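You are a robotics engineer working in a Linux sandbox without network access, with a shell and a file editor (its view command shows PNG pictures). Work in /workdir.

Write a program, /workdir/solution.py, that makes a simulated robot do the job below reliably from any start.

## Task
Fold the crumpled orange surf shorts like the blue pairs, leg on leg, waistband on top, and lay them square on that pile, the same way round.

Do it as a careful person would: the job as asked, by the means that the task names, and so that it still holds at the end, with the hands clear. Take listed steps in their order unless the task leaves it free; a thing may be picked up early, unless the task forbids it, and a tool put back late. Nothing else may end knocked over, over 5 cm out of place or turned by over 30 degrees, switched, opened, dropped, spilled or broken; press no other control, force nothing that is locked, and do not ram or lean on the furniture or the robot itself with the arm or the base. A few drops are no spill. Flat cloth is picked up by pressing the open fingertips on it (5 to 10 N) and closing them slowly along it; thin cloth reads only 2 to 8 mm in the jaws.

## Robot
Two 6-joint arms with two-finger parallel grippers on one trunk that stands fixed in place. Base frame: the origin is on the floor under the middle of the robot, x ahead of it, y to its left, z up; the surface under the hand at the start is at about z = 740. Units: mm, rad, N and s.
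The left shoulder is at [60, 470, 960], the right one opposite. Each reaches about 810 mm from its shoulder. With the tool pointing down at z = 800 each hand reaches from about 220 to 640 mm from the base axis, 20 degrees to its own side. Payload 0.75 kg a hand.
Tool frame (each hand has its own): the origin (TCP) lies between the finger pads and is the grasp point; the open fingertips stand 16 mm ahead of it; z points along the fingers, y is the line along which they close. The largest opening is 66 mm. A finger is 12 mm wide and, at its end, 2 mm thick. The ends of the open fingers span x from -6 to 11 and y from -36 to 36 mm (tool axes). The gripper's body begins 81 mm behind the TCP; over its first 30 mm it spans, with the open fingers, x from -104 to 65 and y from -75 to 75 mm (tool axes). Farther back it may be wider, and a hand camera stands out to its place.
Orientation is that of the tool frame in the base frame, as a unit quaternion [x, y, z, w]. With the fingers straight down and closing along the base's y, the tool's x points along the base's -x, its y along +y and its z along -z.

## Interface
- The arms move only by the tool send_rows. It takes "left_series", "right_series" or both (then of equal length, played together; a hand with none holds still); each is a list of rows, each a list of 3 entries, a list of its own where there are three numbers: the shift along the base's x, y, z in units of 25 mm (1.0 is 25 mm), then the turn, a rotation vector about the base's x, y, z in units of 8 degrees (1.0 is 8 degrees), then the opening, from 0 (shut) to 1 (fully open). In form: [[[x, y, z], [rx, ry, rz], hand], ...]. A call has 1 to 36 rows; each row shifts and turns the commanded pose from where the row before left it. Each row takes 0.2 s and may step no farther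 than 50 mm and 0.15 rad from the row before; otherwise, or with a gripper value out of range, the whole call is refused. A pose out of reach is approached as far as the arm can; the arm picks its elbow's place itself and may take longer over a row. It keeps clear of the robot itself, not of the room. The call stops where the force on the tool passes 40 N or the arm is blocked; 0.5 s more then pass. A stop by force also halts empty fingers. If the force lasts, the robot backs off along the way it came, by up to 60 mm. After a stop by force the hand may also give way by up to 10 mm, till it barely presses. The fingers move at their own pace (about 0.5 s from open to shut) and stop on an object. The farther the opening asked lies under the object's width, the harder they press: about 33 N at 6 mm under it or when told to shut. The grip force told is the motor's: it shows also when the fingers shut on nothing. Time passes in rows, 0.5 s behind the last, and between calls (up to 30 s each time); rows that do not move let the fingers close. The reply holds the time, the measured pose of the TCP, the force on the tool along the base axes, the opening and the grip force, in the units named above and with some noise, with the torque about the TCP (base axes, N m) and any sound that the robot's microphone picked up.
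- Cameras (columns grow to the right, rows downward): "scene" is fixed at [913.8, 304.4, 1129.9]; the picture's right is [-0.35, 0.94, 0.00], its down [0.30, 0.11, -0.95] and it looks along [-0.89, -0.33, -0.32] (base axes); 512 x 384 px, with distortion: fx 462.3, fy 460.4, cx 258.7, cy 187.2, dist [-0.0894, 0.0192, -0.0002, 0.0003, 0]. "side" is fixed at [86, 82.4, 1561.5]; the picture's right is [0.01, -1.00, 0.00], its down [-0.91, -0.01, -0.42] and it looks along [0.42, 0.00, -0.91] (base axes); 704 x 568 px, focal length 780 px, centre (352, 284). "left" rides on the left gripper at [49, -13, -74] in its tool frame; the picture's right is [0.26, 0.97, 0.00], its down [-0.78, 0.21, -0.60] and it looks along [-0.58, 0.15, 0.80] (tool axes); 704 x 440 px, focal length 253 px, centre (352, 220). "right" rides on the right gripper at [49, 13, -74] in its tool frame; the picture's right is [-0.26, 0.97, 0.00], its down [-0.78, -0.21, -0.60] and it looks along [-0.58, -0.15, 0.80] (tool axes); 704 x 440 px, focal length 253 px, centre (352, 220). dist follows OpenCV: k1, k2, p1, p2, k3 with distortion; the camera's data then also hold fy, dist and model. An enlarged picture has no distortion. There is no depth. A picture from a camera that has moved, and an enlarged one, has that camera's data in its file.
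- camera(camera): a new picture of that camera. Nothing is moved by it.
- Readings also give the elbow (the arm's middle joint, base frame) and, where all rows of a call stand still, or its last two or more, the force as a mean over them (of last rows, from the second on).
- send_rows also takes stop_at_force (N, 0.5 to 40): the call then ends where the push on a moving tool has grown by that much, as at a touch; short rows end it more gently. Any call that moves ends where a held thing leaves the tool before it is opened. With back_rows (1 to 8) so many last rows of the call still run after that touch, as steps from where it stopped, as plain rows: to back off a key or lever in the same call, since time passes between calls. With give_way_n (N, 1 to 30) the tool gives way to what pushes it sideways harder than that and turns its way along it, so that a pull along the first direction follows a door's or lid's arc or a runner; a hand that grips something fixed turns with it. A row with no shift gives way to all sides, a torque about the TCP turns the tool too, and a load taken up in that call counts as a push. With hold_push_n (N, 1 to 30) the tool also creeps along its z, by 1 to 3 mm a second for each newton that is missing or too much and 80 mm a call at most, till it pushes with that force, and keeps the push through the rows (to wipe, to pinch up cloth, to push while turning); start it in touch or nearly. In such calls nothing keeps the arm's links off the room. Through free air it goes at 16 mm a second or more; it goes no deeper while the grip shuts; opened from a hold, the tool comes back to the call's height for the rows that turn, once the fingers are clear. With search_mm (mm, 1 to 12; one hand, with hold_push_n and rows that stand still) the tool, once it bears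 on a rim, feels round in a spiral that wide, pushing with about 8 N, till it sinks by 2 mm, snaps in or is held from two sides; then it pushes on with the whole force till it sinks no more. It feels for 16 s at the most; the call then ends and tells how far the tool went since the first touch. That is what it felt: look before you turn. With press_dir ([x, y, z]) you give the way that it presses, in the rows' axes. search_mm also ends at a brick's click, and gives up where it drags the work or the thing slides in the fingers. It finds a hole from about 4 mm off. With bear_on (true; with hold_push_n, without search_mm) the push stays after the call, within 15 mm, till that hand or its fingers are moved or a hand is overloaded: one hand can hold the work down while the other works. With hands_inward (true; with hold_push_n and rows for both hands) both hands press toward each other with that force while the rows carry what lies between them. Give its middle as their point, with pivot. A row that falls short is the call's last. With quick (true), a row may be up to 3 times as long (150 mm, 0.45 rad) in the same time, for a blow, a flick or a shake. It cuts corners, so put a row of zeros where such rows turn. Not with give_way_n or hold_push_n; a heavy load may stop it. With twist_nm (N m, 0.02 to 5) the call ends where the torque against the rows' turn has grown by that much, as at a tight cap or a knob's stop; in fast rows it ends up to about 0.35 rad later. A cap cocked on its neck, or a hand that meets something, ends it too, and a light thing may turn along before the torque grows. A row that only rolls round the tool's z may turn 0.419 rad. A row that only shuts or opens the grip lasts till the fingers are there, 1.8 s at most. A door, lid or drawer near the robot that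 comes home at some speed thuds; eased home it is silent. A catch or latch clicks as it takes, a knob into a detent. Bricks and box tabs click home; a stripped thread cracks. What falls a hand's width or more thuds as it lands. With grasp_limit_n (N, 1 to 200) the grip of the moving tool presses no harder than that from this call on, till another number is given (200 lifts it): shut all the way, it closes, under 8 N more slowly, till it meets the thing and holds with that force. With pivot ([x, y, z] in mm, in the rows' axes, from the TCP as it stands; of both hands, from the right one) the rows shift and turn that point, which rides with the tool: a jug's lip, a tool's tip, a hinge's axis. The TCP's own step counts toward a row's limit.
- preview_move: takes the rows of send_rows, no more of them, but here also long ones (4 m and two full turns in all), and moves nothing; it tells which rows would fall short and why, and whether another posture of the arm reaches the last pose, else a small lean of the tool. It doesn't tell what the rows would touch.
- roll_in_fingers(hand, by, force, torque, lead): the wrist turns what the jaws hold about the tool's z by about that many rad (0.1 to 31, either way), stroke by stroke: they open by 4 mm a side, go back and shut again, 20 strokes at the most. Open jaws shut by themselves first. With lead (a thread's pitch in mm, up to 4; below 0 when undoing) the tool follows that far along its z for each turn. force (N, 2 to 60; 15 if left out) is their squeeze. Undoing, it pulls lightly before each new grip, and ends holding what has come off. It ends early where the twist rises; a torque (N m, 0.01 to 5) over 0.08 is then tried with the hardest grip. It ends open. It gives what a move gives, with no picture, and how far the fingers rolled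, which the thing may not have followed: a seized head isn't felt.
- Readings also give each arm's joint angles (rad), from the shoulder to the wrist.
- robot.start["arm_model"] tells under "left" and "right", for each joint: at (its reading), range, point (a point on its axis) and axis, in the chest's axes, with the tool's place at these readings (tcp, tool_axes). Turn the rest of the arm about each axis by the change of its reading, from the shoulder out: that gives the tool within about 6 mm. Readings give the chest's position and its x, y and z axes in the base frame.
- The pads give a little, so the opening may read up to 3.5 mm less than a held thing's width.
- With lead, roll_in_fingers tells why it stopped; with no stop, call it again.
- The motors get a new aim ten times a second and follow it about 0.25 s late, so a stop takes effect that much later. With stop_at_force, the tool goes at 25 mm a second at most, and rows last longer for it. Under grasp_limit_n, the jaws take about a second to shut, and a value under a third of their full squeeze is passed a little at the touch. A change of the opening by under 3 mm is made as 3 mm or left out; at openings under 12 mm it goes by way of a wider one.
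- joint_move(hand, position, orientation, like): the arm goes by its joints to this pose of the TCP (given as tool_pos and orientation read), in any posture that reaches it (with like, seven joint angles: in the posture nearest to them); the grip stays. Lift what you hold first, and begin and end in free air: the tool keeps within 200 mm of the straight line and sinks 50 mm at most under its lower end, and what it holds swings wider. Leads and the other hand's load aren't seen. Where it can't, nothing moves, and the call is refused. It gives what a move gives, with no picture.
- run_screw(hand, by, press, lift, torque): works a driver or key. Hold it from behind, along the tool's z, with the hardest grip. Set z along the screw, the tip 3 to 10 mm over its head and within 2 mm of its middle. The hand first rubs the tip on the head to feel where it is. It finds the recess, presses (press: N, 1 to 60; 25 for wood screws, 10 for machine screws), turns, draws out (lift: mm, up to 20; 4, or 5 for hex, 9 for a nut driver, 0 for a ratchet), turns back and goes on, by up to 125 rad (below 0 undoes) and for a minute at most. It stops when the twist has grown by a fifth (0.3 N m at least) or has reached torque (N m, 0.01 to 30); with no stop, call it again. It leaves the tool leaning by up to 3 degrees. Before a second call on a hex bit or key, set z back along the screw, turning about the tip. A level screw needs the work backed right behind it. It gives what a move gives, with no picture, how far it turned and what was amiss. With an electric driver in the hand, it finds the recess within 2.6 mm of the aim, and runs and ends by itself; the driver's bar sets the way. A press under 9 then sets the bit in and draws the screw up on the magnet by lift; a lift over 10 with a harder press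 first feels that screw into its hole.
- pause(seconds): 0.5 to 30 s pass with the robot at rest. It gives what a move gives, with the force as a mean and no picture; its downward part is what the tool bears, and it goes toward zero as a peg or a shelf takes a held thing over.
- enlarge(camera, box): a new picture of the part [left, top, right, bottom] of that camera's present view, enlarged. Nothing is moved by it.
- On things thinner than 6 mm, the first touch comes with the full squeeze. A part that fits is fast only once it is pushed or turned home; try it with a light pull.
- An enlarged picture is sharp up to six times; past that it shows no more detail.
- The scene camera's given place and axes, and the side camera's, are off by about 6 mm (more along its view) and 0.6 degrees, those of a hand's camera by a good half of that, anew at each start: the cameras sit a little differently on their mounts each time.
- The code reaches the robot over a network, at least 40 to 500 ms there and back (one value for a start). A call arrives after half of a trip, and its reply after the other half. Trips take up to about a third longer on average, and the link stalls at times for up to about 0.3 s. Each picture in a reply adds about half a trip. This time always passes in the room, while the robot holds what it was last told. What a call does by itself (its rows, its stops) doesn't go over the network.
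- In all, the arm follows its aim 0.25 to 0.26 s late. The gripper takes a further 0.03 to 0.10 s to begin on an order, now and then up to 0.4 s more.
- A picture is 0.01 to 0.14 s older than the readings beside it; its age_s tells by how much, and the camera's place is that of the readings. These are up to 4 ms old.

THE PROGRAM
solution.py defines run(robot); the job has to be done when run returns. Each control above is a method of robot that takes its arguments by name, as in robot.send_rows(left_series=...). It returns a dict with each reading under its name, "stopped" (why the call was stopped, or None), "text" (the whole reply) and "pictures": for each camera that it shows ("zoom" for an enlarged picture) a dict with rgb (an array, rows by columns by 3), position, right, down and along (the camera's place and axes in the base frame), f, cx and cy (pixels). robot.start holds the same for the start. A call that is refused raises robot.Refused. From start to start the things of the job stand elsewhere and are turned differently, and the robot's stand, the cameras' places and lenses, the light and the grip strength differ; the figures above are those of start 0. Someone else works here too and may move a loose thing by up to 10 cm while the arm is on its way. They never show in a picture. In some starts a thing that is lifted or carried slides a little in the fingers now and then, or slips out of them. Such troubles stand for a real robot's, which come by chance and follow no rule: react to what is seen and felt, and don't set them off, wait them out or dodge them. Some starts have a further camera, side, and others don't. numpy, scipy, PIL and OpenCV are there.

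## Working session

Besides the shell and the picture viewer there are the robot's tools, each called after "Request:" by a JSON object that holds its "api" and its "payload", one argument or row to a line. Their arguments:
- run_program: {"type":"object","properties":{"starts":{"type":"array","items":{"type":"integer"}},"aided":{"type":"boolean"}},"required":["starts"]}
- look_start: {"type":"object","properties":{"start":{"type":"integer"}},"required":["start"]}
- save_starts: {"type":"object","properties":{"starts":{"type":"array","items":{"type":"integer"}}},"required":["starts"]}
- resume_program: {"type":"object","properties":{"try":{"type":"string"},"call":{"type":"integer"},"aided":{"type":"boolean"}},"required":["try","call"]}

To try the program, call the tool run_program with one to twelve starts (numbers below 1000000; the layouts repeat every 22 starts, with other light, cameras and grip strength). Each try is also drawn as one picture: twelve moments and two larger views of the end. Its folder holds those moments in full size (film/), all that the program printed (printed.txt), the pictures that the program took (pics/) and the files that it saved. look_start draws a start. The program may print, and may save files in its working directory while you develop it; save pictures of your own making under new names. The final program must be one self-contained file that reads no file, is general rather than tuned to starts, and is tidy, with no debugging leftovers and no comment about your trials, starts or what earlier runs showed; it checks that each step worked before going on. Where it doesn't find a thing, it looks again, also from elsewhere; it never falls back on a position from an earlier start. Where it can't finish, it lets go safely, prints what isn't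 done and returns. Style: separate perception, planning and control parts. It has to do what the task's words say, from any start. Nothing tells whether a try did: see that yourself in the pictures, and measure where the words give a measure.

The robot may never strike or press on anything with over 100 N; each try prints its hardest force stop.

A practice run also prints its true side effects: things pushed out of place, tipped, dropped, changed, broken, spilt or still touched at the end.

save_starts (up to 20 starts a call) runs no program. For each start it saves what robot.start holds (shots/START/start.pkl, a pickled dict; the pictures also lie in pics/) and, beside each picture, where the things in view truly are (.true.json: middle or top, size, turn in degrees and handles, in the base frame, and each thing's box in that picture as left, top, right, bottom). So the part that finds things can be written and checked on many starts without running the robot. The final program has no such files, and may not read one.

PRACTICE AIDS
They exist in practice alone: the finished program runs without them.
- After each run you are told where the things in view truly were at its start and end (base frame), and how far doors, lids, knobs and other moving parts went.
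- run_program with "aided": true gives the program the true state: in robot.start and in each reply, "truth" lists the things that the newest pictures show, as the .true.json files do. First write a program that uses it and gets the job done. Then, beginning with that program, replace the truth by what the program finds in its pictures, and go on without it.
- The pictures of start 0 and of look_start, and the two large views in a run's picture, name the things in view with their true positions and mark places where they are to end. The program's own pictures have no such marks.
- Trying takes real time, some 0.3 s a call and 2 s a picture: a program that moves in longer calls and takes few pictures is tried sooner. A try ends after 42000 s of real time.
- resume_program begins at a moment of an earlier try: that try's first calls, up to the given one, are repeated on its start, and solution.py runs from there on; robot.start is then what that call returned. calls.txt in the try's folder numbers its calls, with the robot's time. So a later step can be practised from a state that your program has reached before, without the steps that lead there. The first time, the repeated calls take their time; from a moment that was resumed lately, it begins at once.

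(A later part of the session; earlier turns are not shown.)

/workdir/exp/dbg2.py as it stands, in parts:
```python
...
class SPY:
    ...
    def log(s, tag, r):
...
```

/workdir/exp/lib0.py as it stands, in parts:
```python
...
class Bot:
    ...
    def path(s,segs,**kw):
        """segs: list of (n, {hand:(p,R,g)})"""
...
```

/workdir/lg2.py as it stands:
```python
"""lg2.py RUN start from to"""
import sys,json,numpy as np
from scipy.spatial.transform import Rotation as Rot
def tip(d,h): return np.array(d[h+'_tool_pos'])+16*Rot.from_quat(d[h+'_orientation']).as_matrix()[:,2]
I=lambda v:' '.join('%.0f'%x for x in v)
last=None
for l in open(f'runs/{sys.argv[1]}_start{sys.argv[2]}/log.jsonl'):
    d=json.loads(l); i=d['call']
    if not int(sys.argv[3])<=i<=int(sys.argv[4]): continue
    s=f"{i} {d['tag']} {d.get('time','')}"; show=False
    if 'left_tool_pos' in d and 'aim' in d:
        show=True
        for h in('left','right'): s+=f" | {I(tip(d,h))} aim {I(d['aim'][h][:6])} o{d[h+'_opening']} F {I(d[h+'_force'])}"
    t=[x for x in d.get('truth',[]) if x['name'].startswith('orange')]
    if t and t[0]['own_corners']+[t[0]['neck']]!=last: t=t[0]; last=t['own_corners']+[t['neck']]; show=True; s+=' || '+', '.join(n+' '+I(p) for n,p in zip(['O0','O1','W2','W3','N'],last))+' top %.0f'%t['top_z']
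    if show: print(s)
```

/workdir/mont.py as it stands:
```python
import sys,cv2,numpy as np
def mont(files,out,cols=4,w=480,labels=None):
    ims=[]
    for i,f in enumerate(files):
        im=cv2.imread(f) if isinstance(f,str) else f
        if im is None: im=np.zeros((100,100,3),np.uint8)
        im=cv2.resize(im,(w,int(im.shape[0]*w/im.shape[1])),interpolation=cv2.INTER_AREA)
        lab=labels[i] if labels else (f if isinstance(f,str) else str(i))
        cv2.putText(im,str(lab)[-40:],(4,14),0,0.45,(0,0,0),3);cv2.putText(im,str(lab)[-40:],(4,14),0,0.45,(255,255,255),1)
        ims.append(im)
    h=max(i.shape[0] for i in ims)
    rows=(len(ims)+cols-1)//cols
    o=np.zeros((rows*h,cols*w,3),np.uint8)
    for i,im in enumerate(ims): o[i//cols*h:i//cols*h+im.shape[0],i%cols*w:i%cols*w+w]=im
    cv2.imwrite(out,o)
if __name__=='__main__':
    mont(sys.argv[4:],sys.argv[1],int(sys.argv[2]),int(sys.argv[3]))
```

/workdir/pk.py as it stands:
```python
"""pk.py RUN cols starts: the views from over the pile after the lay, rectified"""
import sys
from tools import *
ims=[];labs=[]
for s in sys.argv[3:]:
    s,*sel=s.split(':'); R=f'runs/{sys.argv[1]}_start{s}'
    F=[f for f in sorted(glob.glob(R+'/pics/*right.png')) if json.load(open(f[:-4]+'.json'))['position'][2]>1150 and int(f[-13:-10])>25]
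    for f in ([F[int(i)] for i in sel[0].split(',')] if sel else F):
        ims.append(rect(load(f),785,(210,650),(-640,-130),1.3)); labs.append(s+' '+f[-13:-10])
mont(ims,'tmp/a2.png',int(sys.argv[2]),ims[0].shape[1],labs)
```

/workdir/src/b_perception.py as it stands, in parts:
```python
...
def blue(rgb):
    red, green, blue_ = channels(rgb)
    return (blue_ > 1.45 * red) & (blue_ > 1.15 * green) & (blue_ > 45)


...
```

View /workdir/tmp/a2.png

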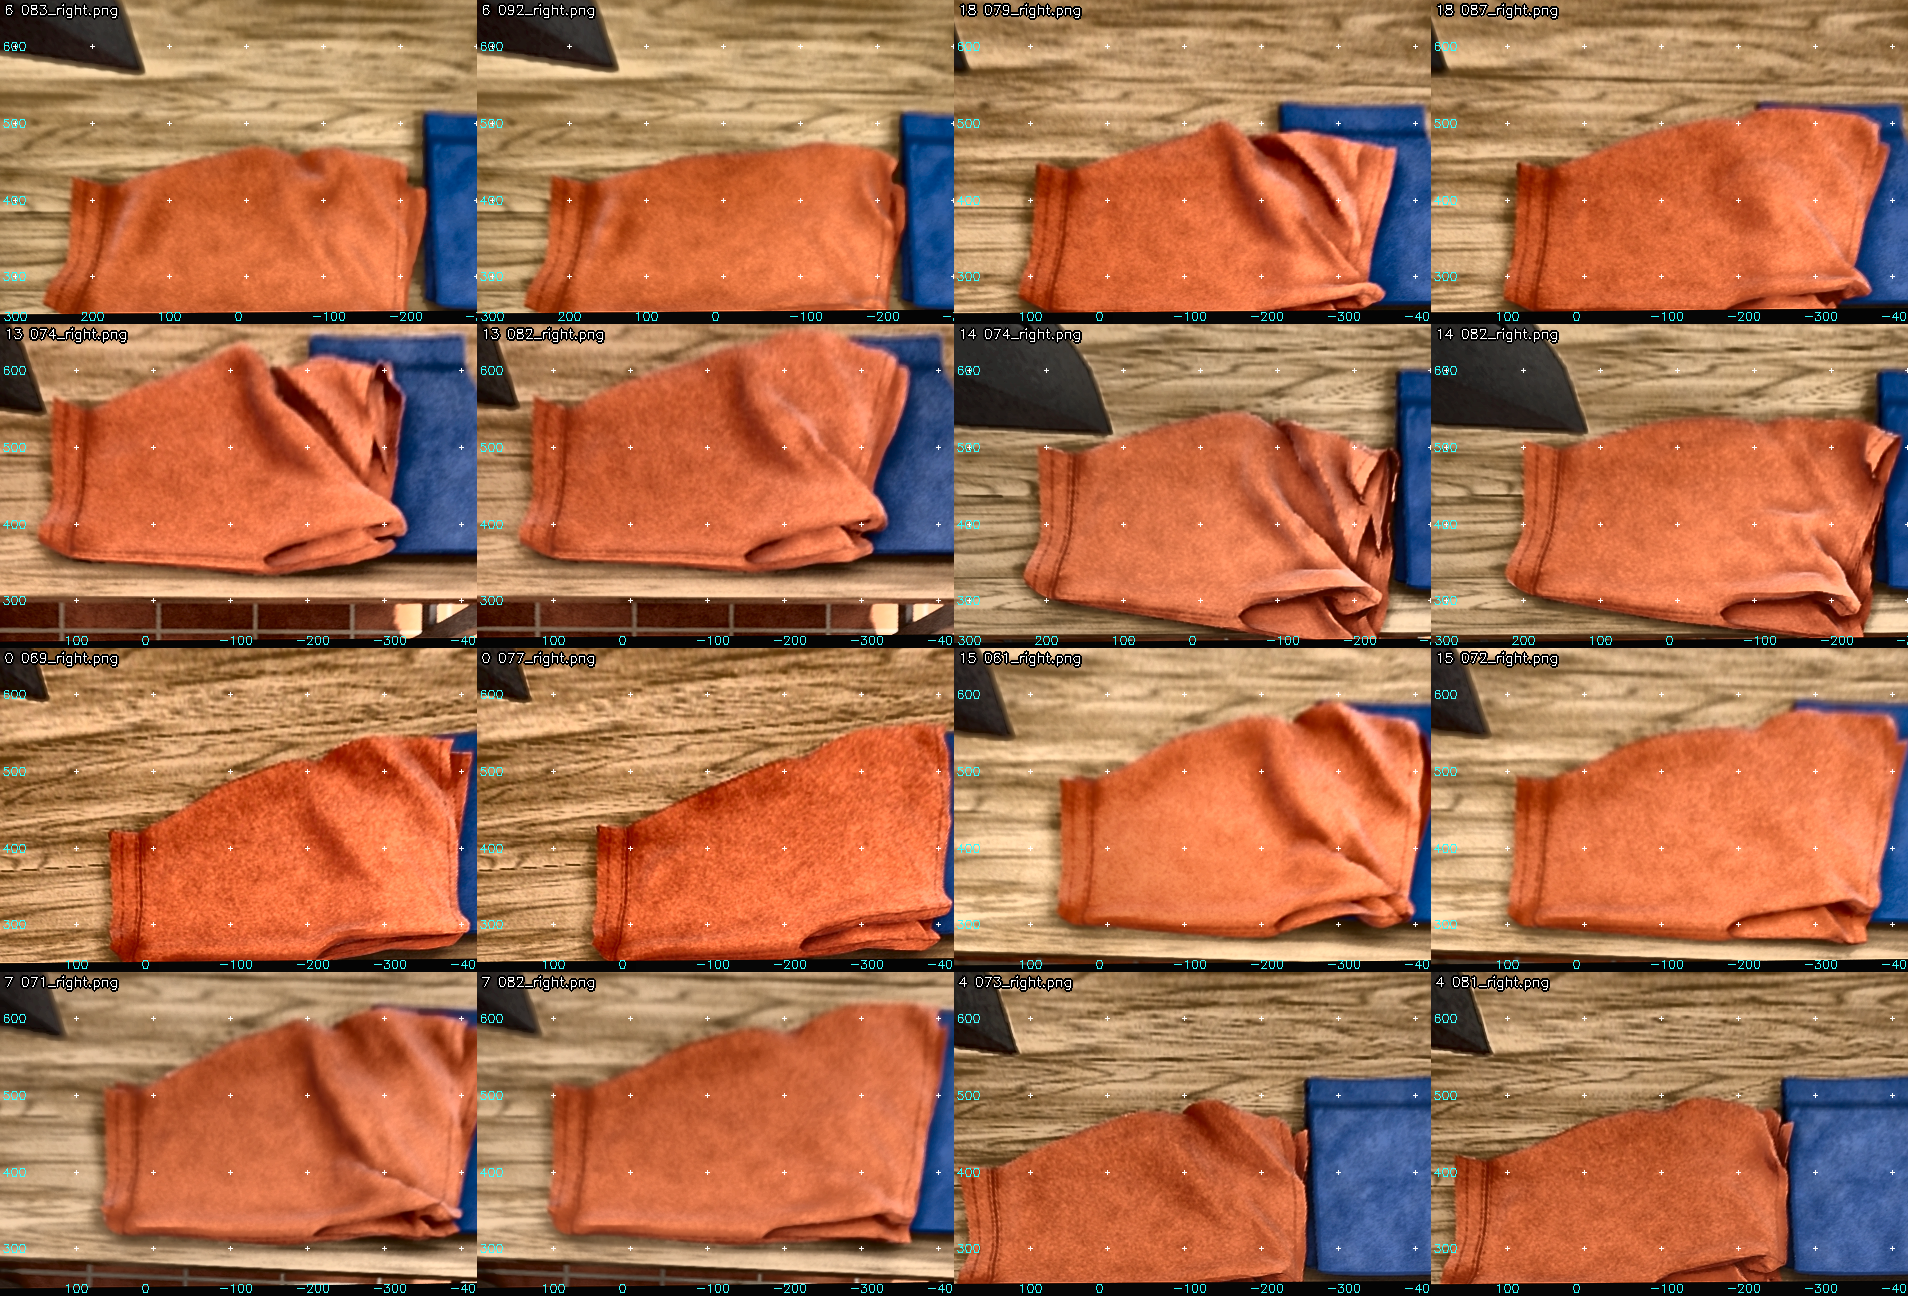

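```bash
cd /workdir; cat > tmp/mid.py <<'E'
import sys; sys.path.insert(0,'.')
from tools import *
import os,re
fs=[];ls=[]
for R in sorted(glob.glob('runs/03[0-6]_start*')):
    if not os.path.exists(R+'/log.jsonl'): continue
    L=[json.loads(l) for l in open(R+'/log.jsonl')]
    ks=[k for k,d in enumerate(L) if 'aim' in d and abs(d['aim']['left'][3]+45)<1 and abs(d['aim']['right'][3]-85)<1 and 'time' in d]
    if not ks: continue
    t1=L[ks[0]]['time']
    tr=[x for d in L[ks[0]:ks[0]+2] for x in d.get('truth',[]) if x['name'].startswith('orange')]
    if not tr: continue
    o=np.array(tr[-1]['own_corners']); a=L[ks[0]]['aim']['right']; blue=[x for d in L for x in d.get('truth',[]) if 'blue' in x['name']][0]
    gap=L[ks[0]]['aim']['left'][1]+18-(blue['centre'][1]+158)
    print(R[5:],'gap %.0f'%gap,'span %.0f'%(L[ks[0]]['aim']['left'][1]-a[1]),'open',L[ks[0]]['right_opening'],'F',L[ks[0]]['right_force'][1],'O-hand',(o[:2]-[a[0],a[1],0]).round().tolist(),'mean %.0f'%(o[:2,0].mean()-a[0]))
    for f in sorted(glob.glob(R+'/film/*.png')):
        t=int(re.search(r'_(\d+)s',f.split('/')[-1]).group(1))
        if t1-5.2<t<t1-0.8: fs.append(cv2.imread(f)[:,53:-53]); ls.append(f'{R[5:]} {t-t1:.1f} O{o[:2,0].mean()-a[0]:.0f}')
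print(len(fs)); mont(fs,'tmp/a1.png',5,380,ls)
E
python tmp/mid.py
```

```text
030_start0 gap 409 span 422 open 4.2 F 0.9 O-hand [[207.0, 0.0, 807.0], [238.0, 7.0, 792.0]] mean 223
031_start6 gap 412 span 422 open 3.8 F 12.0 O-hand [[199.0, 21.0, 782.0], [170.0, 4.0, 802.0]] mean 184
032_start13 gap 399 span 432 open 4.9 F 15.6 O-hand [[154.0, 12.0, 790.0], [148.0, -1.0, 803.0]] mean 151
032_start2 gap 424 span 432 open 4.9 F 7.8 O-hand [[170.0, -18.0, 778.0], [154.0, -45.0, 787.0]] mean 162
032_start4 gap 449 span 432 open 4.5 F 11.3 O-hand [[140.0, 6.0, 763.0], [125.0, 170.0, 755.0]] mean 132
032_start9 gap 365 span 432 open 3.8 F 5.8 O-hand [[200.0, 4.0, 777.0], [178.0, -2.0, 793.0]] mean 189
033_start0 gap 372 span 422 open 4.2 F 2.1 O-hand [[222.0, -11.0, 794.0], [231.0, -25.0, 774.0]] mean 226
033_start11 gap 372 span 422 open 2.7 F 2.1 O-hand [[229.0, -4.0, 797.0], [235.0, -21.0, 774.0]] mean 232
033_start13 gap 322 span 422 open 4.9 F 14.3 O-hand [[160.0, 23.0, 790.0], [177.0, -18.0, 798.0]] mean 168
033_start14 gap 372 span 422 open 5.0 F 12.0 O-hand [[166.0, 33.0, 790.0], [184.0, -26.0, 786.0]] mean 175
033_start15 gap 372 span 422 open 6.2 F 4.6 O-hand [[207.0, 0.0, 778.0], [198.0, -40.0, 784.0]] mean 203
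033_start18 gap 372 span 422 open 4.3 F 10.9 O-hand [[183.0, 14.0, 789.0], [195.0, -24.0, 785.0]] mean 189
033_start19 gap 272 span 422 open 4.2 F 6.9 O-hand [[213.0, -8.0, 777.0], [191.0, -39.0, 785.0]] mean 202
033_start21 gap 322 span 422 open 3.2 F 5.2 O-hand [[209.0, -8.0, 775.0], [182.0, -43.0, 785.0]] mean 195
033_start4 gap 372 span 422 open 3.5 F 5.2 O-hand [[209.0, 30.0, 778.0], [205.0, -19.0, 786.0]] mean 207
033_start6 gap 372 span 422 open 3.8 F 11.1 O-hand [[208.0, -1.0, 782.0], [200.0, -27.0, 786.0]] mean 204
033_start7 gap 372 span 422 open 5.2 F 9.2 O-hand [[183.0, -18.0, 804.0], [192.0, -7.0, 787.0]] mean 187
033_start9 gap 272 span 422 open 3.1 F 5.3 O-hand [[214.0, 13.0, 776.0], [184.0, 2.0, 792.0]] mean 199
034_start0 gap 334 span 422 open 3.8 F 2.7 O-hand [[218.0, -0.0, 789.0], [220.0, -26.0, 778.0]] mean 219
034_start11 gap 340 span 422 open 1.5 F 1.5 O-hand [[233.0, -8.0, 779.0], [238.0, 182.0, 741.0]] mean 236
034_start13 gap 342 span 422 open 4.2 F 13.3 O-hand [[176.0, 33.0, 792.0], [180.0, 17.0, 801.0]] mean 178
034_start14 gap 470 span 422 open 5.0 F 10.8 O-hand [[135.0, -0.0, 782.0], [149.0, -18.0, 771.0]] mean 142
034_start15 gap 337 span 422 open 4.4 F 6.5 O-hand [[198.0, -2.0, 783.0], [184.0, -12.0, 805.0]] mean 191
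034_start18 gap 345 span 422 open 3.9 F 10.4 O-hand [[189.0, 6.0, 790.0], [192.0, -35.0, 784.0]] mean 191
034_start19 gap 353 span 422 open 4.6 F 10.9 O-hand [[184.0, 17.0, 791.0], [189.0, -1.0, 802.0]] mean 186
034_start21 gap 343 span 422 open 3.6 F 7.7 O-hand [[227.0, 15.0, 775.0], [210.0, -21.0, 784.0]] mean 218
034_start4 gap 465 span 422 open 3.8 F 2.8 O-hand [[190.0, 12.0, 753.0], [181.0, -20.0, 767.0]] mean 185
034_start6 gap 473 span 422 open 3.8 F 11.7 O-hand [[190.0, -5.0, 744.0], [172.0, -22.0, 750.0]] mean 181
034_start7 gap 335 span 422 open 5.4 F 9.4 O-hand [[205.0, 6.0, 784.0], [203.0, -34.0, 787.0]] mean 204
034_start9 gap 353 span 422 open 2.9 F 5.7 O-hand [[224.0, 11.0, 777.0], [198.0, 6.0, 794.0]] mean 211
036_start1 gap 483 span 422 open 3.2 F 3.5 O-hand [[203.0, -19.0, 763.0], [211.0, 11.0, 763.0]] mean 207
036_start11 gap 485 span 422 open 1.9 F 3.5 O-hand [[228.0, 193.0, 741.0], [254.0, -8.0, 754.0]] mean 241
036_start13 gap 341 span 422 open 4.2 F 11.7 O-hand [[181.0, 6.0, 778.0], [175.0, -8.0, 798.0]] mean 178
036_start14 gap 485 span 422 open 4.2 F 11.0 O-hand [[172.0, -13.0, 746.0], [158.0, -35.0, 750.0]] mean 165
036_start15 gap 482 span 422 open 5.2 F 5.3 O-hand [[181.0, -34.0, 760.0], [165.0, -17.0, 766.0]] mean 173
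036_start18 gap 490 span 422 open 3.9 F 11.6 O-hand [[189.0, -22.0, 745.0], [176.0, -43.0, 750.0]] mean 183
036_start19 gap 353 span 422 open 5.0 F 10.2 O-hand [[189.0, 10.0, 790.0], [200.0, -28.0, 787.0]] mean 194
036_start21 gap 343 span 422 open 3.2 F 5.0 O-hand [[203.0, -14.0, 776.0], [184.0, -43.0, 783.0]] mean 194
036_start3 gap 350 span 422 open 3.4 F 2.5 O-hand [[236.0, -6.0, 795.0], [247.0, -11.0, 773.0]] mean 241
036_start6 gap 488 span 422 open 3.8 F 11.9 O-hand [[182.0, -8.0, 746.0], [165.0, -37.0, 752.0]] mean 174
036_start7 gap 480 span 422 open 5.1 F 10.8 O-hand [[178.0, -27.0, 773.0], [167.0, -17.0, 758.0]] mean 172
036_start9 gap 352 span 422 open 3.1 F 7.7 O-hand [[221.0, 14.0, 775.0], [182.0, 8.0, 795.0]] mean 202
0Traceback (most recent call last):
  File "/workdir/tmp/mid.py", line 19, in <module>
    print(len(fs)); mont(fs,'tmp/a1.png',5,380,ls)
                    ~~~~^^^^^^^^^^^^^^^^^^^^^^^^^^
  File "/workdir/mont.py", line 11, in mont
    h=max(i.shape[0] for i in ims)
ValueError: max() iterable argument is empty
```

View /workdir/tmp/a1.png

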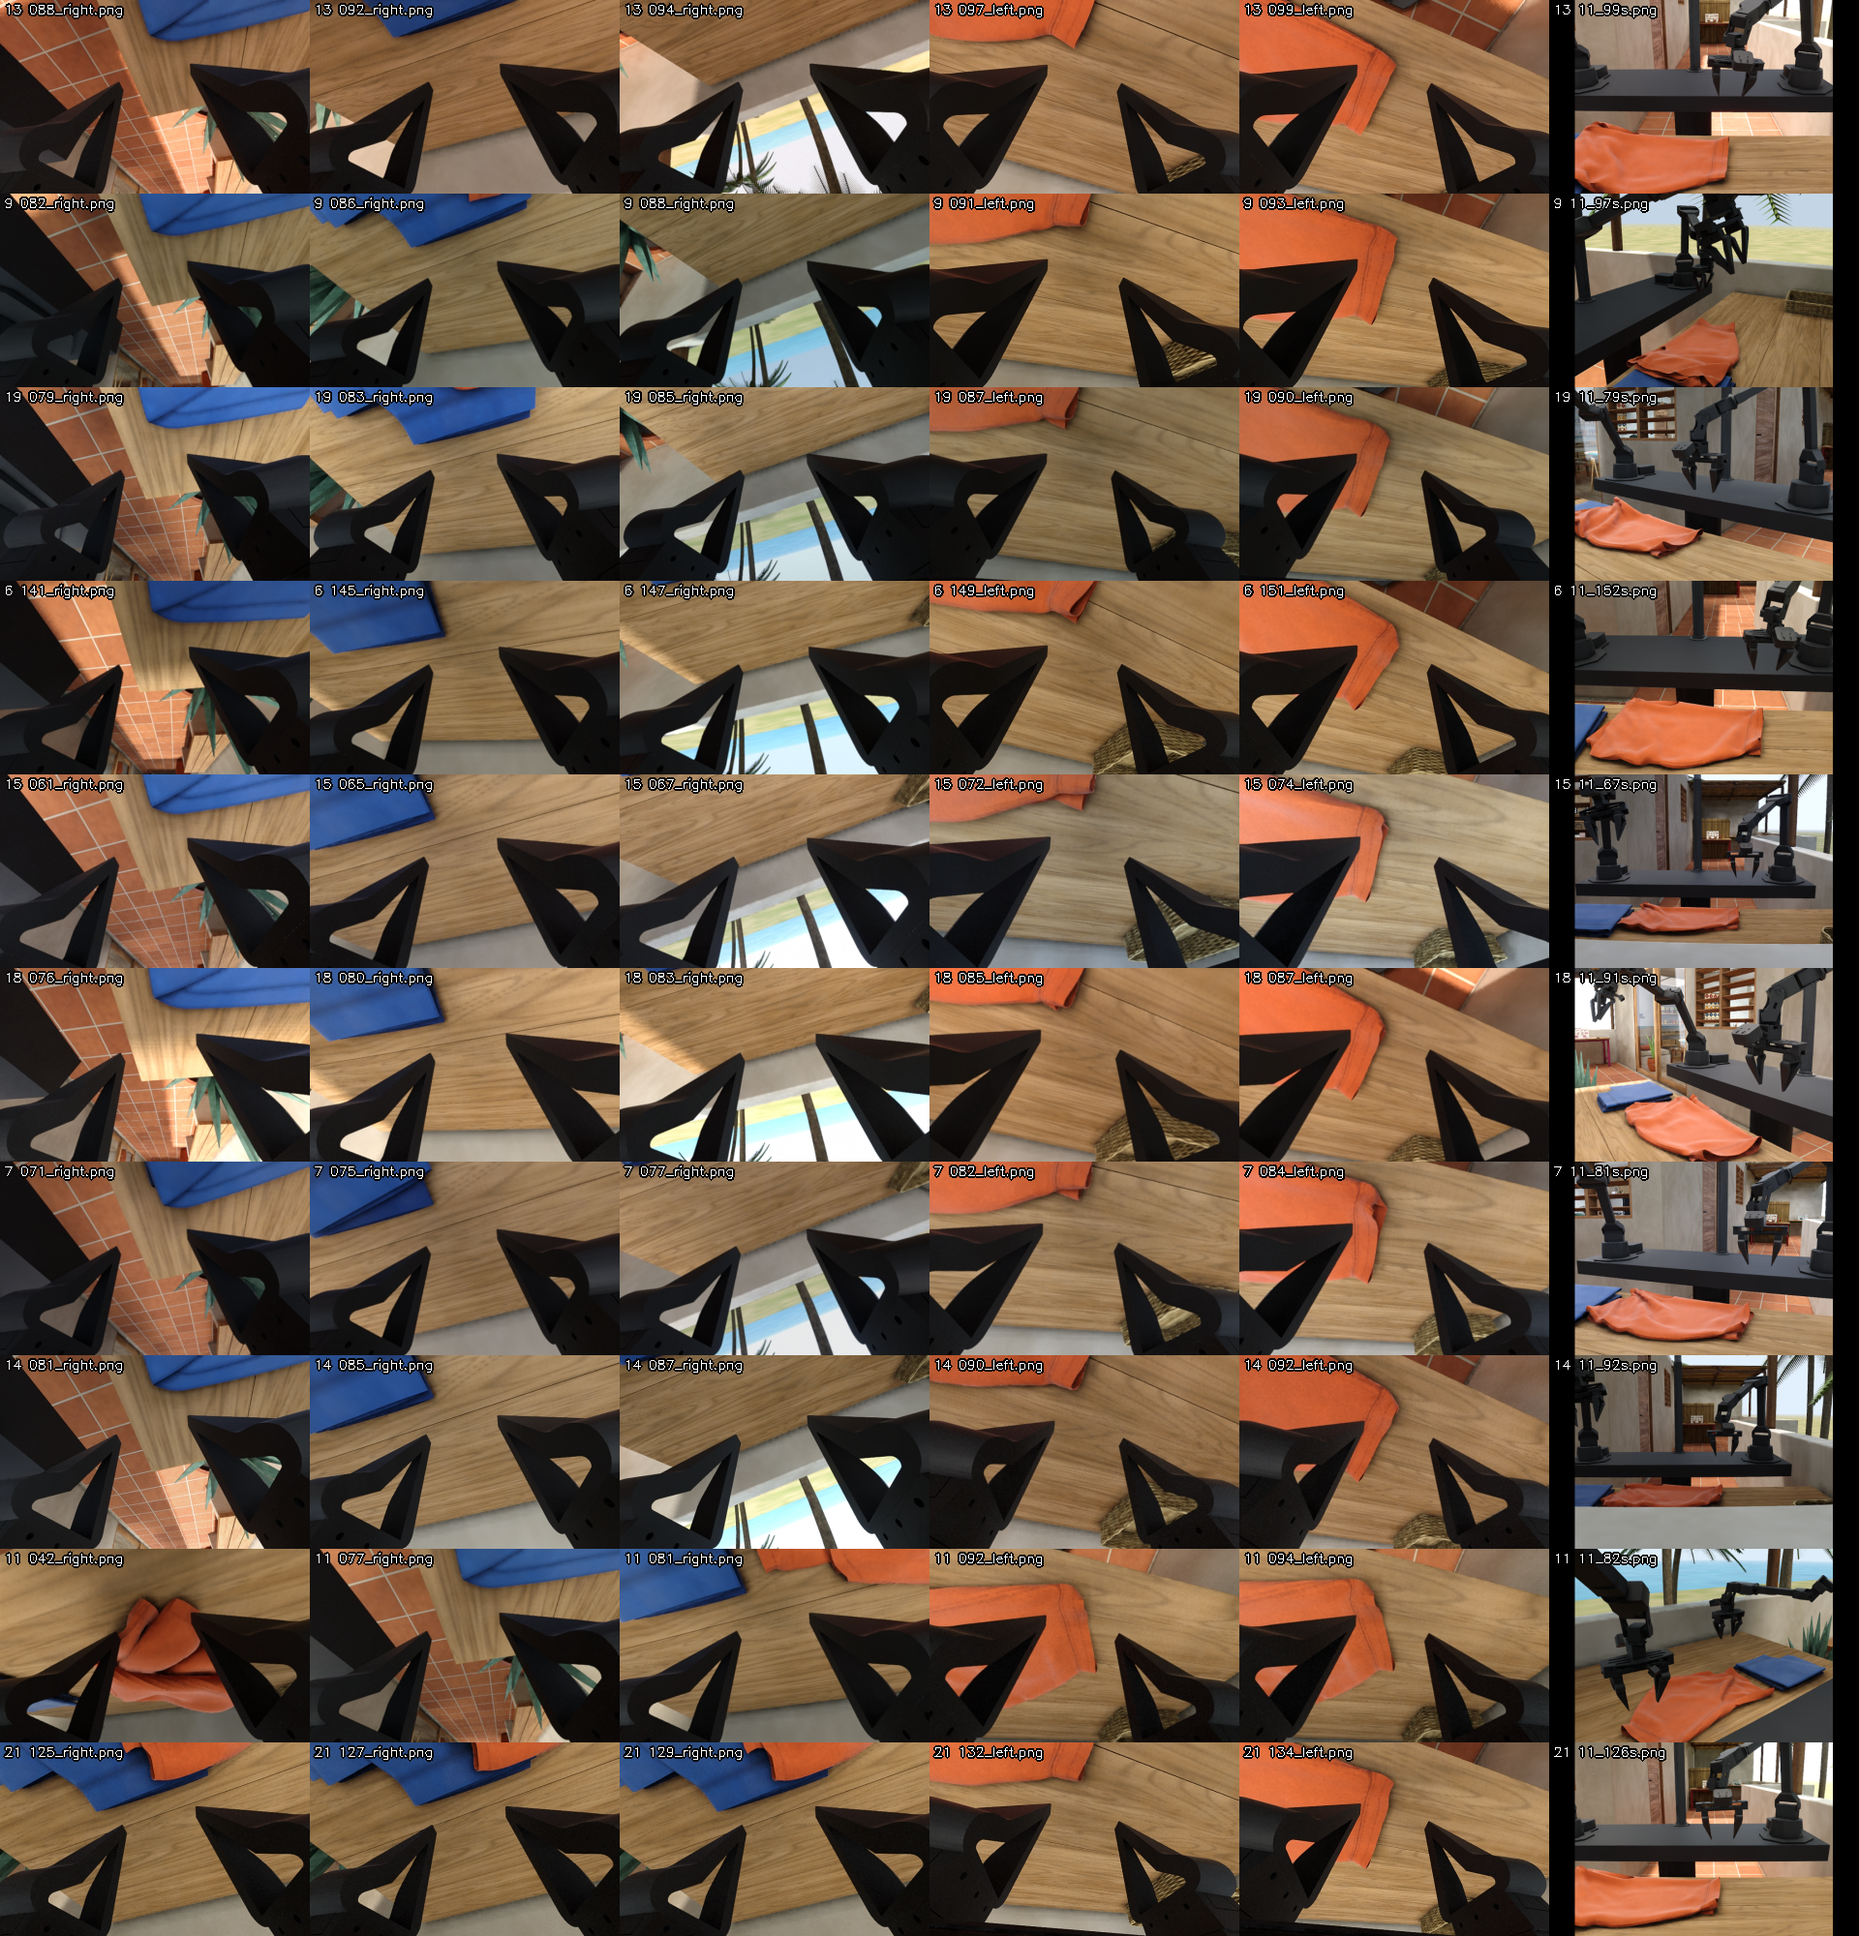

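```bash
cd /workdir; cat > tmp/mid2.py <<'E'
import sys; sys.path.insert(0,'.')
from tools import *
import os,re
from scipy.spatial.transform import Rotation as Rot
def tip(d,h): return np.array(d[h+'_tool_pos'])+16*Rot.from_quat(d[h+'_orientation']).as_matrix()[:,2]
rows=[]
for R in sorted(glob.glob(sys.argv[1])):
    if not os.path.exists(R+'/log.jsonl'): continue
    L=[json.loads(l) for l in open(R+'/log.jsonl')]
    ks=[k for k,d in enumerate(L) if 'aim' in d and abs(d['aim']['left'][3]+45)<1 and abs(d['aim']['right'][3]-85)<1 and 'time' in d]
    if not ks: continue
    d=L[ks[0]]
    tr=[x for e in L[ks[0]:ks[0]+2] for x in e.get('truth',[]) if x['name'].startswith('orange')]
    if not tr: continue
    o=np.array(tr[-1]['own_corners']); a=d['aim']['right']; blue=[x for e in L for x in e.get('truth',[]) if 'blue' in x['name']][0]
    gap=d['aim']['left'][1]+18-(blue['centre'][1]+158); n=np.array(tr[-1]['neck'])
    rows.append((d['right_force'][1]-d['left_force'][1],R[5:],gap,d['aim']['left'][1]-a[1],tip(d,'left')[1]-tip(d,'right')[1],d['right_opening'],d['left_opening'],o[:2,0].mean()-n[0],n[1]-o[:2,1].mean(),o[2:,0].mean()-n[0],n[1]-tip(d,'right')[1]))
for r in sorted(rows): print('F %.0f %s gap %.0f span %.0f actual %.0f open %.1f %.1f | O out %.0f down %.0f W %.0f | N-R %.0f'%r)
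E
python tmp/mid2.py 'runs/0[23]*_start*'
```

```text
F 1 030_start0 gap 409 span 422 actual 423 open 4.2 3.8 | O out 208 down 420 W 143 | N-R 423
F 2 022_start11 gap 409 span 422 actual 424 open 1.9 2.7 | O out 250 down 356 W 172 | N-R 433
F 2 020_start11 gap 409 span 422 actual 427 open 3.4 3.4 | O out 228 down 458 W 171 | N-R 442
F 2 021_start11 gap 409 span 422 actual 426 open 3.0 4.6 | O out 220 down 456 W 164 | N-R 447
F 2 033_start11 gap 372 span 422 actual 426 open 2.7 3.4 | O out 227 down 438 W 158 | N-R 427
F 3 033_start0 gap 372 span 422 actual 426 open 4.2 3.0 | O out 222 down 457 W 167 | N-R 442
F 3 034_start11 gap 340 span 422 actual 427 open 1.5 3.4 | O out 238 down 353 W 148 | N-R 442
F 3 036_start3 gap 350 span 422 actual 424 open 3.4 3.9 | O out 244 down 454 W 172 | N-R 449
F 4 034_start4 gap 465 span 422 actual 423 open 3.8 4.0 | O out 216 down 442 W 171 | N-R 439
F 4 020_start17 gap 331 span 422 actual 425 open 3.7 3.4 | O out 216 down 461 W 169 | N-R 441
F 4 028_start11 gap 409 span 422 actual 424 open 1.9 2.7 | O out 244 down 339 W 162 | N-R 422
F 4 036_start11 gap 485 span 422 actual 426 open 1.9 4.6 | O out 255 down 356 W 158 | N-R 453
F 4 022_start0 gap 409 span 422 actual 424 open 4.2 3.8 | O out 214 down 434 W 161 | N-R 447
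F 4 022_start3 gap 359 span 422 actual 423 open 2.2 5.0 | O out 246 down 452 W 163 | N-R 452
F 5 020_start0 gap 409 span 422 actual 421 open 3.8 3.8 | O out 192 down 450 W 164 | N-R 442
F 5 021_start0 gap 409 span 422 actual 423 open 3.8 3.8 | O out 213 down 430 W 161 | N-R 445
F 5 034_start0 gap 334 span 422 actual 422 open 3.8 4.0 | O out 221 down 454 W 160 | N-R 441
F 5 022_start17 gap 331 span 422 actual 424 open 3.7 5.0 | O out 220 down 464 W 166 | N-R 452
F 6 020_start3 gap 359 span 422 actual 421 open 3.9 4.8 | O out 222 down 464 W 164 | N-R 449
F 6 036_start1 gap 483 span 422 actual 422 open 3.2 3.2 | O out 215 down 445 W 169 | N-R 442
F 6 021_start3 gap 359 span 422 actual 424 open 2.5 4.5 | O out 236 down 459 W 166 | N-R 448
F 8 021_start5 gap 409 span 422 actual 416 open 4.1 2.3 | O out 185 down 452 W 164 | N-R 420
F 8 036_start15 gap 482 span 422 actual 421 open 5.2 3.6 | O out 176 down 450 W 171 | N-R 425
F 8 036_start21 gap 343 span 422 actual 417 open 3.2 4.3 | O out 220 down 460 W 176 | N-R 430
F 8 021_start17 gap 331 span 422 actual 421 open 3.7 5.0 | O out 219 down 459 W 165 | N-R 451
F 9 033_start15 gap 372 span 422 actual 416 open 6.2 3.2 | O out 210 down 444 W 164 | N-R 422
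F 9 033_start9 gap 272 span 422 actual 416 open 3.1 3.4 | O out 196 down 418 W 154 | N-R 422
F 10 033_start4 gap 372 span 422 actual 417 open 3.5 3.5 | O out 240 down 430 W 166 | N-R 435
F 10 034_start9 gap 353 span 422 actual 416 open 2.9 3.4 | O out 221 down 428 W 168 | N-R 433
F 10 033_start21 gap 322 span 422 actual 417 open 3.2 4.7 | O out 218 down 458 W 175 | N-R 430
F 10 020_start10 gap 409 span 422 actual 414 open 5.0 3.2 | O out 203 down 452 W 166 | N-R 428
F 12 020_start15 gap 409 span 422 actual 410 open 5.6 3.2 | O out 213 down 452 W 166 | N-R 422
F 12 021_start8 gap 409 span 422 actual 412 open 6.5 3.1 | O out 228 down 450 W 169 | N-R 418
F 13 033_start19 gap 272 span 422 actual 411 open 4.2 4.2 | O out 220 down 462 W 172 | N-R 433
F 13 034_start15 gap 337 span 422 actual 412 open 4.4 3.2 | O out 206 down 431 W 170 | N-R 420
F 13 022_start8 gap 409 span 422 actual 411 open 6.1 3.1 | O out 224 down 438 W 168 | N-R 419
F 14 036_start9 gap 352 span 422 actual 415 open 3.1 4.2 | O out 222 down 431 W 175 | N-R 438
F 14 022_start10 gap 409 span 422 actual 411 open 6.0 3.6 | O out 214 down 448 W 165 | N-R 424
F 14 020_start8 gap 409 span 422 actual 413 open 6.5 3.1 | O out 224 down 426 W 169 | N-R 426
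F 15 032_start9 gap 365 span 432 actual 418 open 3.8 3.4 | O out 205 down 439 W 169 | N-R 434
F 15 022_start15 gap 409 span 422 actual 410 open 5.2 3.2 | O out 195 down 432 W 167 | N-R 428
F 15 022_start5 gap 409 span 422 actual 407 open 4.1 4.1 | O out 196 down 450 W 164 | N-R 427
F 15 034_start21 gap 343 span 422 actual 408 open 3.6 4.0 | O out 254 down 444 W 170 | N-R 435
F 15 022_start12 gap 409 span 422 actual 409 open 6.0 3.2 | O out 174 down 416 W 164 | N-R 424
F 16 029_start7 gap 412 span 422 actual 406 open 5.7 3.1 | O out 178 down 420 W 159 | N-R 409
F 17 020_start18 gap 409 span 422 actual 402 open 3.9 4.3 | O out 190 down 455 W 169 | N-R 437
F 17 020_start7 gap 409 span 422 actual 407 open 5.6 2.9 | O out 210 down 450 W 166 | N-R 417
F 18 022_start7 gap 409 span 422 actual 406 open 5.7 3.1 | O out 184 down 425 W 164 | N-R 426
F 18 033_start7 gap 372 span 422 actual 401 open 5.2 4.4 | O out 200 down 446 W 161 | N-R 425
F 18 036_start19 gap 353 span 422 actual 406 open 5.0 4.2 | O out 208 down 453 W 170 | N-R 436
F 18 032_start2 gap 424 span 432 actual 411 open 4.9 4.5 | O out 172 down 472 W 168 | N-R 431
F 18 020_start5 gap 409 span 422 actual 406 open 3.8 3.8 | O out 198 down 452 W 164 | N-R 432
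F 18 036_start7 gap 480 span 422 actual 404 open 5.1 3.1 | O out 186 down 443 W 162 | N-R 412
F 18 027_start7 gap 412 span 422 actual 406 open 5.7 3.1 | O out 190 down 434 W 159 | N-R 409
F 19 021_start7 gap 409 span 422 actual 404 open 5.8 3.4 | O out 176 down 432 W 160 | N-R 421
F 19 020_start6 gap 409 span 422 actual 406 open 3.8 3.5 | O out 182 down 462 W 165 | N-R 439
F 19 021_start12 gap 409 span 422 actual 402 open 5.5 3.9 | O out 211 down 419 W 172 | N-R 420
F 19 036_start14 gap 485 span 422 actual 404 open 4.2 4.8 | O out 174 down 469 W 164 | N-R 437
F 19 034_start14 gap 470 span 422 actual 403 open 5.0 4.5 | O out 151 down 455 W 166 | N-R 436
F 20 020_start12 gap 409 span 422 actual 400 open 6.2 3.9 | O out 195 down 446 W 164 | N-R 431
F 20 034_start7 gap 335 span 422 actual 404 open 5.4 3.1 | O out 219 down 446 W 160 | N-R 424
F 20 034_start19 gap 353 span 422 actual 403 open 4.6 4.2 | O out 202 down 426 W 172 | N-R 424
F 20 021_start15 gap 409 span 422 actual 402 open 5.0 4.4 | O out 206 down 442 W 159 | N-R 424
F 21 036_start18 gap 490 span 422 actual 404 open 3.9 3.5 | O out 180 down 468 W 169 | N-R 427
F 21 034_start6 gap 473 span 422 actual 404 open 3.8 4.2 | O out 182 down 468 W 167 | N-R 444
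F 22 033_start14 gap 372 span 422 actual 400 open 5.0 4.2 | O out 194 down 434 W 170 | N-R 426
F 22 033_start18 gap 372 span 422 actual 399 open 4.3 3.9 | O out 159 down 433 W 144 | N-R 417
F 22 034_start18 gap 345 span 422 actual 400 open 3.9 4.7 | O out 186 down 446 W 171 | N-R 423
F 22 036_start6 gap 488 span 422 actual 404 open 3.8 3.8 | O out 172 down 472 W 162 | N-R 440
F 22 033_start6 gap 372 span 422 actual 402 open 3.8 3.8 | O out 199 down 460 W 168 | N-R 438
F 23 021_start10 gap 409 span 422 actual 398 open 5.6 5.0 | O out 202 down 450 W 160 | N-R 424
F 23 021_start18 gap 409 span 422 actual 398 open 3.9 4.7 | O out 200 down 449 W 170 | N-R 430
F 24 031_start6 gap 412 span 422 actual 398 open 3.8 4.2 | O out 160 down 416 W 141 | N-R 415
F 24 036_start13 gap 341 span 422 actual 391 open 4.2 4.6 | O out 180 down 441 W 166 | N-R 424
F 24 022_start6 gap 409 span 422 actual 399 open 3.8 4.2 | O out 177 down 437 W 166 | N-R 443
F 25 022_start18 gap 409 span 422 actual 396 open 3.9 4.3 | O out 194 down 448 W 168 | N-R 432
F 26 032_start4 gap 449 span 432 actual 398 open 4.5 5.8 | O out 146 down 365 W 94 | N-R 438
F 27 034_start13 gap 342 span 422 actual 389 open 4.2 4.9 | O out 183 down 411 W 164 | N-R 419
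F 29 021_start6 gap 409 span 422 actual 393 open 3.8 4.2 | O out 179 down 440 W 166 | N-R 446
F 29 033_start13 gap 322 span 422 actual 386 open 4.9 4.9 | O out 174 down 436 W 163 | N-R 420
F 33 032_start13 gap 399 span 432 actual 384 open 4.9 4.6 | O out 172 down 434 W 170 | N-R 418
```

```bash
cd /workdir; python lg2.py 036 3 88 146 | cut -c1-250 | grep -v "cam" | awk 'NR<=8 || NR>=20'; python lg2.py 036 11 50 70 | cut -c1-250 | tail -7; python pk.py 036 1 3
```

```text
88 move 93.5 | 323 -71 743 aim 316 -72 736 90 2 -1 o12.0 F 2 -1 9 | 519 -78 746 aim 519 -91 723 0 3 -3 o5.9 F -2 0 15 || O0 562 -244 797, O1 563 -253 774, W2 476 183 748, W3 473 160 779, N 305 171 776 top 805
89 move 95.5 | 318 -64 822 aim 316 -72 846 90 4 -1 o11.5 F 0 1 -3 | 495 -95 824 aim 501 -89 843 0 3 -3 o5.0 F 1 1 -3 || O0 562 -246 791, O1 562 -251 773, W2 490 147 748, W3 485 126 777, N 319 158 775 top 850
90 move 102.7 | 316 -65 758 aim 316 -72 765 90 4 -1 o45.9 F -1 3 0 | 499 -91 766 aim 501 -89 765 0 3 -3 o46.2 F 0 1 1 || O0 563 -241 797, O1 561 -251 774, W2 489 148 748, W3 485 127 777, N 314 157 774 top 807
91 move 103.8 | 316 -64 843 aim 316 -72 865 90 5 -1 o65.8 F 1 -0 -3 | 496 -93 847 aim 501 -89 865 0 3 -3 o66.1 F 1 0 -2 || O0 563 -241 797, O1 561 -251 774, W2 489 148 748, W3 485 127 777, N 314 157 773 top 807
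92 move 105.9 | 315 -64 844 aim 316 -72 865 90 5 -1 o65.8 F 1 -1 -2 | 307 -516 828 aim 308 -520 819 -90 0 0 o66.1 F 4 -0 -2
94 move 106.8 | 315 -65 845 aim 316 -72 865 90 5 -1 o65.8 F -1 2 -2 | 303 -517 891 aim 308 -520 889 -90 0 0 o66.1 F -1 0 -2
95 move 108.6 | 315 -65 846 aim 316 -72 865 90 5 -1 o65.8 F -1 1 -2 | 592 -317 864 aim 599 -313 865 0 0 0 o66.1 F -7 -2 -1
97 move 109.6 | 315 -65 846 aim 316 -72 865 90 5 -1 o65.8 F -0 1 -2 | 605 -247 862 aim 614 -246 865 0 4 0 o66.1 F -10 -2 -0
116 move 133.4 | 326 196 836 aim 325 198 837 0 0 0 o65.8 F 3 -3 -2 | 623 -273 862 aim 629 -268 865 0 6 0 o66.1 F -7 -2 0
118 move 135.7 | 319 -40 822 aim 318 -45 826 90 5 -3 o46.8 F -4 8 0 | 518 -95 815 aim 520 -96 810 0 5 -4 o66.1 F 1 1 2
121 move 137.1 | 313 -54 768 aim 313 -62 773 90 5 -3 o46.8 F -4 8 1 | 527 -98 759 aim 531 -95 757 0 8 -6 o66.1 F -5 -4 1
124 move 138.6 | 310 -54 768 aim 310 -62 773 90 5 -3 o46.8 F -4 8 1 | 540 -94 756 aim 548 -90 757 0 14 -11 o66.1 F -6 -5 1 || O0 596 -272 770, O1 565 -257 774, W2 487 185 746, W3 486 170 769, N 311 181 774 top 794
127 move 142.2 | 331 -80 743 aim 320 -83 736 90 5 -2 o11.2 F -0 5 7 | 567 -68 748 aim 566 -86 720 0 14 -11 o8.7 F 0 4 15 || O0 625 -227 749, O1 588 -228 750, W2 485 182 747, W3 487 164 774, N 317 164 778 top 794
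128 move 144.0 | 321 -74 823 aim 320 -83 846 90 7 -2 o10.6 F 1 -0 -3 | 542 -92 817 aim 548 -86 840 0 14 -11 o7.3 F -0 1 -3 || O0 608 -220 748, O1 579 -224 760, W2 494 143 747, W3 494 125 771, N 324 147 777 top 844
129 move 146.3 | 336 -45 1044 aim 334 -43 1065 90 20 0 o10.9 F -0 -0 -4 | 564 -41 1017 aim 563 -43 1040 0 35 0 o7.3 F -1 -2 -4 || O0 586 -52 848, O1 563 -22 851, W2 436 -17 767, W3 451 14 789, N 280 17 830 top 1063
130 move 152.1 | 359 -177 818 aim 355 -181 822 42 34 0 o6.2 F 1 1 1 | 521 -332 817 aim 525 -335 822 -48 23 11 o7.3 F 5 1 -3 || O0 634 -266 741, O1 623 -243 750, W2 627 -91 745, W3 632 -105 771, N 501 6 778 top 843
131 move 154.2 | 308 -55 890 aim 310 -56 912 42 3 0 o23.5 F 1 -4 -2 | 521 -332 817 aim 525 -335 822 -48 23 11 o7.3 F 5 2 -2 || O0 634 -266 741, O1 623 -243 750, W2 627 -91 745, W3 633 -105 770, N 499 4 779 top 843
132 move 155.6 | 250 -141 1061 aim 249 -138 1080 45 54 26 o65.5 F -0 -8 1 | 521 -332 817 aim 525 -335 822 -48 23 11 o7.3 F 4 2 -3
133 move 157.4 | 252 -141 1063 aim 249 -138 1080 45 54 26 o65.5 F 1 -8 2 | 450 -419 806 aim 452 -424 805 -60 15 7 o7.3 F 4 2 -4 || O0 591 -380 767, O1 582 -361 781, W2 622 -223 742, W3 629 -241 758, N 539 -89 778 top 834
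135 move 158.7 | 251 -141 1063 aim 249 -138 1080 45 54 26 o65.5 F 2 -7 0 | 400 -448 808 aim 399 -451 805 -71 8 2 o7.3 F 5 2 -3 || O0 546 -439 777, O1 538 -417 786, W2 609 -278 756, W3 611 -302 779, N 547 -131 776 top 837
137 move 159.8 | 251 -141 1063 aim 249 -138 1080 45 54 26 o65.5 F 1 -8 1 | 369 -456 809 aim 369 -458 805 -77 4 1 o7.3 F 4 0 -2 || O0 514 -466 777, O1 509 -443 785, W2 599 -309 775, W3 592 -334 794, N 550 -157 775 top 839
139 move 161.5 | 251 -141 1063 aim 249 -138 1080 45 54 26 o65.5 F 1 -6 0 | 337 -459 810 aim 338 -459 805 -82 0 0 o7.3 F 6 0 -2 || O0 480 -487 776, O1 477 -463 785, W2 581 -337 777, W3 571 -361 794, N 545 -182 799 top 840
141 move 162.6 | 251 -141 1063 aim 249 -138 1080 45 54 26 o65.5 F 1 -7 1 | 335 -464 810 aim 336 -465 805 -78 0 0 o7.3 F 6 -0 -3 || O0 477 -488 776, O1 474 -465 786, W2 577 -341 778, W3 568 -365 794, N 542 -188 804 top 840
143 move 166.2 | 251 -141 1064 aim 249 -138 1080 45 54 26 o65.5 F 1 -6 -0 | 316 -465 865 aim 324 -465 862 -78 0 0 o29.4 F 0 -0 -2 || O0 477 -488 774, O1 475 -466 785, W2 577 -341 778, W3 568 -365 793, N 542 -187 805 top 812
144 move 168.0 | 336 394 967 aim 330 400 960 0 0 0 o65.5 F 0 -1 1 | 194 -345 1204 aim 194 -346 1200 15 15 -7 o66.1 F 1 -1 -3
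146 move 169.3 | 335 394 966 aim 330 400 960 0 0 0 o65.5 F -0 -1 1 | 194 -345 1204 aim 194 -346 1200 15 15 -7 o66.1 F 0 -2 -2
62 move 58.0 | 507 179 867 aim 515 180 886 -18 14 -53 o5.3 F 0 -1 -4 | 324 65 828 aim 328 72 848 -3 6 -11 o3.0 F -0 -1 -2 || O0 494 33 741, O1 518 144 741, W2 509 92 757, W3 577 98 748, N 510 181 870 top 878
63 move 64.8 | 313 215 767 aim 310 215 760 -45 32 -31 o4.6 F 2 -0 1 | 309 -211 787 aim 310 -207 785 85 0 0 o1.9 F 4 4 -2 || O0 538 -14 741, O1 564 -215 754, W2 473 245 745, W3 433 302 765, N 320 210 775 top 795
64 move 66.4 | 310 274 841 aim 310 275 840 -45 32 -31 o23.6 F 3 -0 -3 | 306 -214 872 aim 310 -207 875 85 0 0 o39.9 F 0 -0 -2 || O0 538 -14 741, O1 564 -215 754, W2 473 245 745, W3 434 303 763, N 296 242 755 top 774
65 move 69.2 | 308 274 841 aim 310 275 840 -45 32 -31 o23.6 F 2 -0 -3 | 297 -563 824 aim 304 -566 819 -90 0 0 o63.8 F -3 1 1
67 move 70.2 | 308 274 841 aim 310 275 840 -45 32 -31 o23.6 F 3 -1 -3 | 299 -564 887 aim 304 -566 889 -90 0 0 o63.8 F -0 1 -2
68 move 72.3 | 308 274 841 aim 310 275 840 -45 32 -31 o23.6 F 2 -2 -3 | 599 -218 834 aim 600 -215 835 0 3 0 o63.8 F -10 -4 -0
70 move 74.1 | 491 245 838 aim 495 240 840 0 0 0 o65.7 F -5 4 -0 | 600 -217 835 aim 600 -215 835 0 3 0 o63.8 F -10 -5 -0
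```

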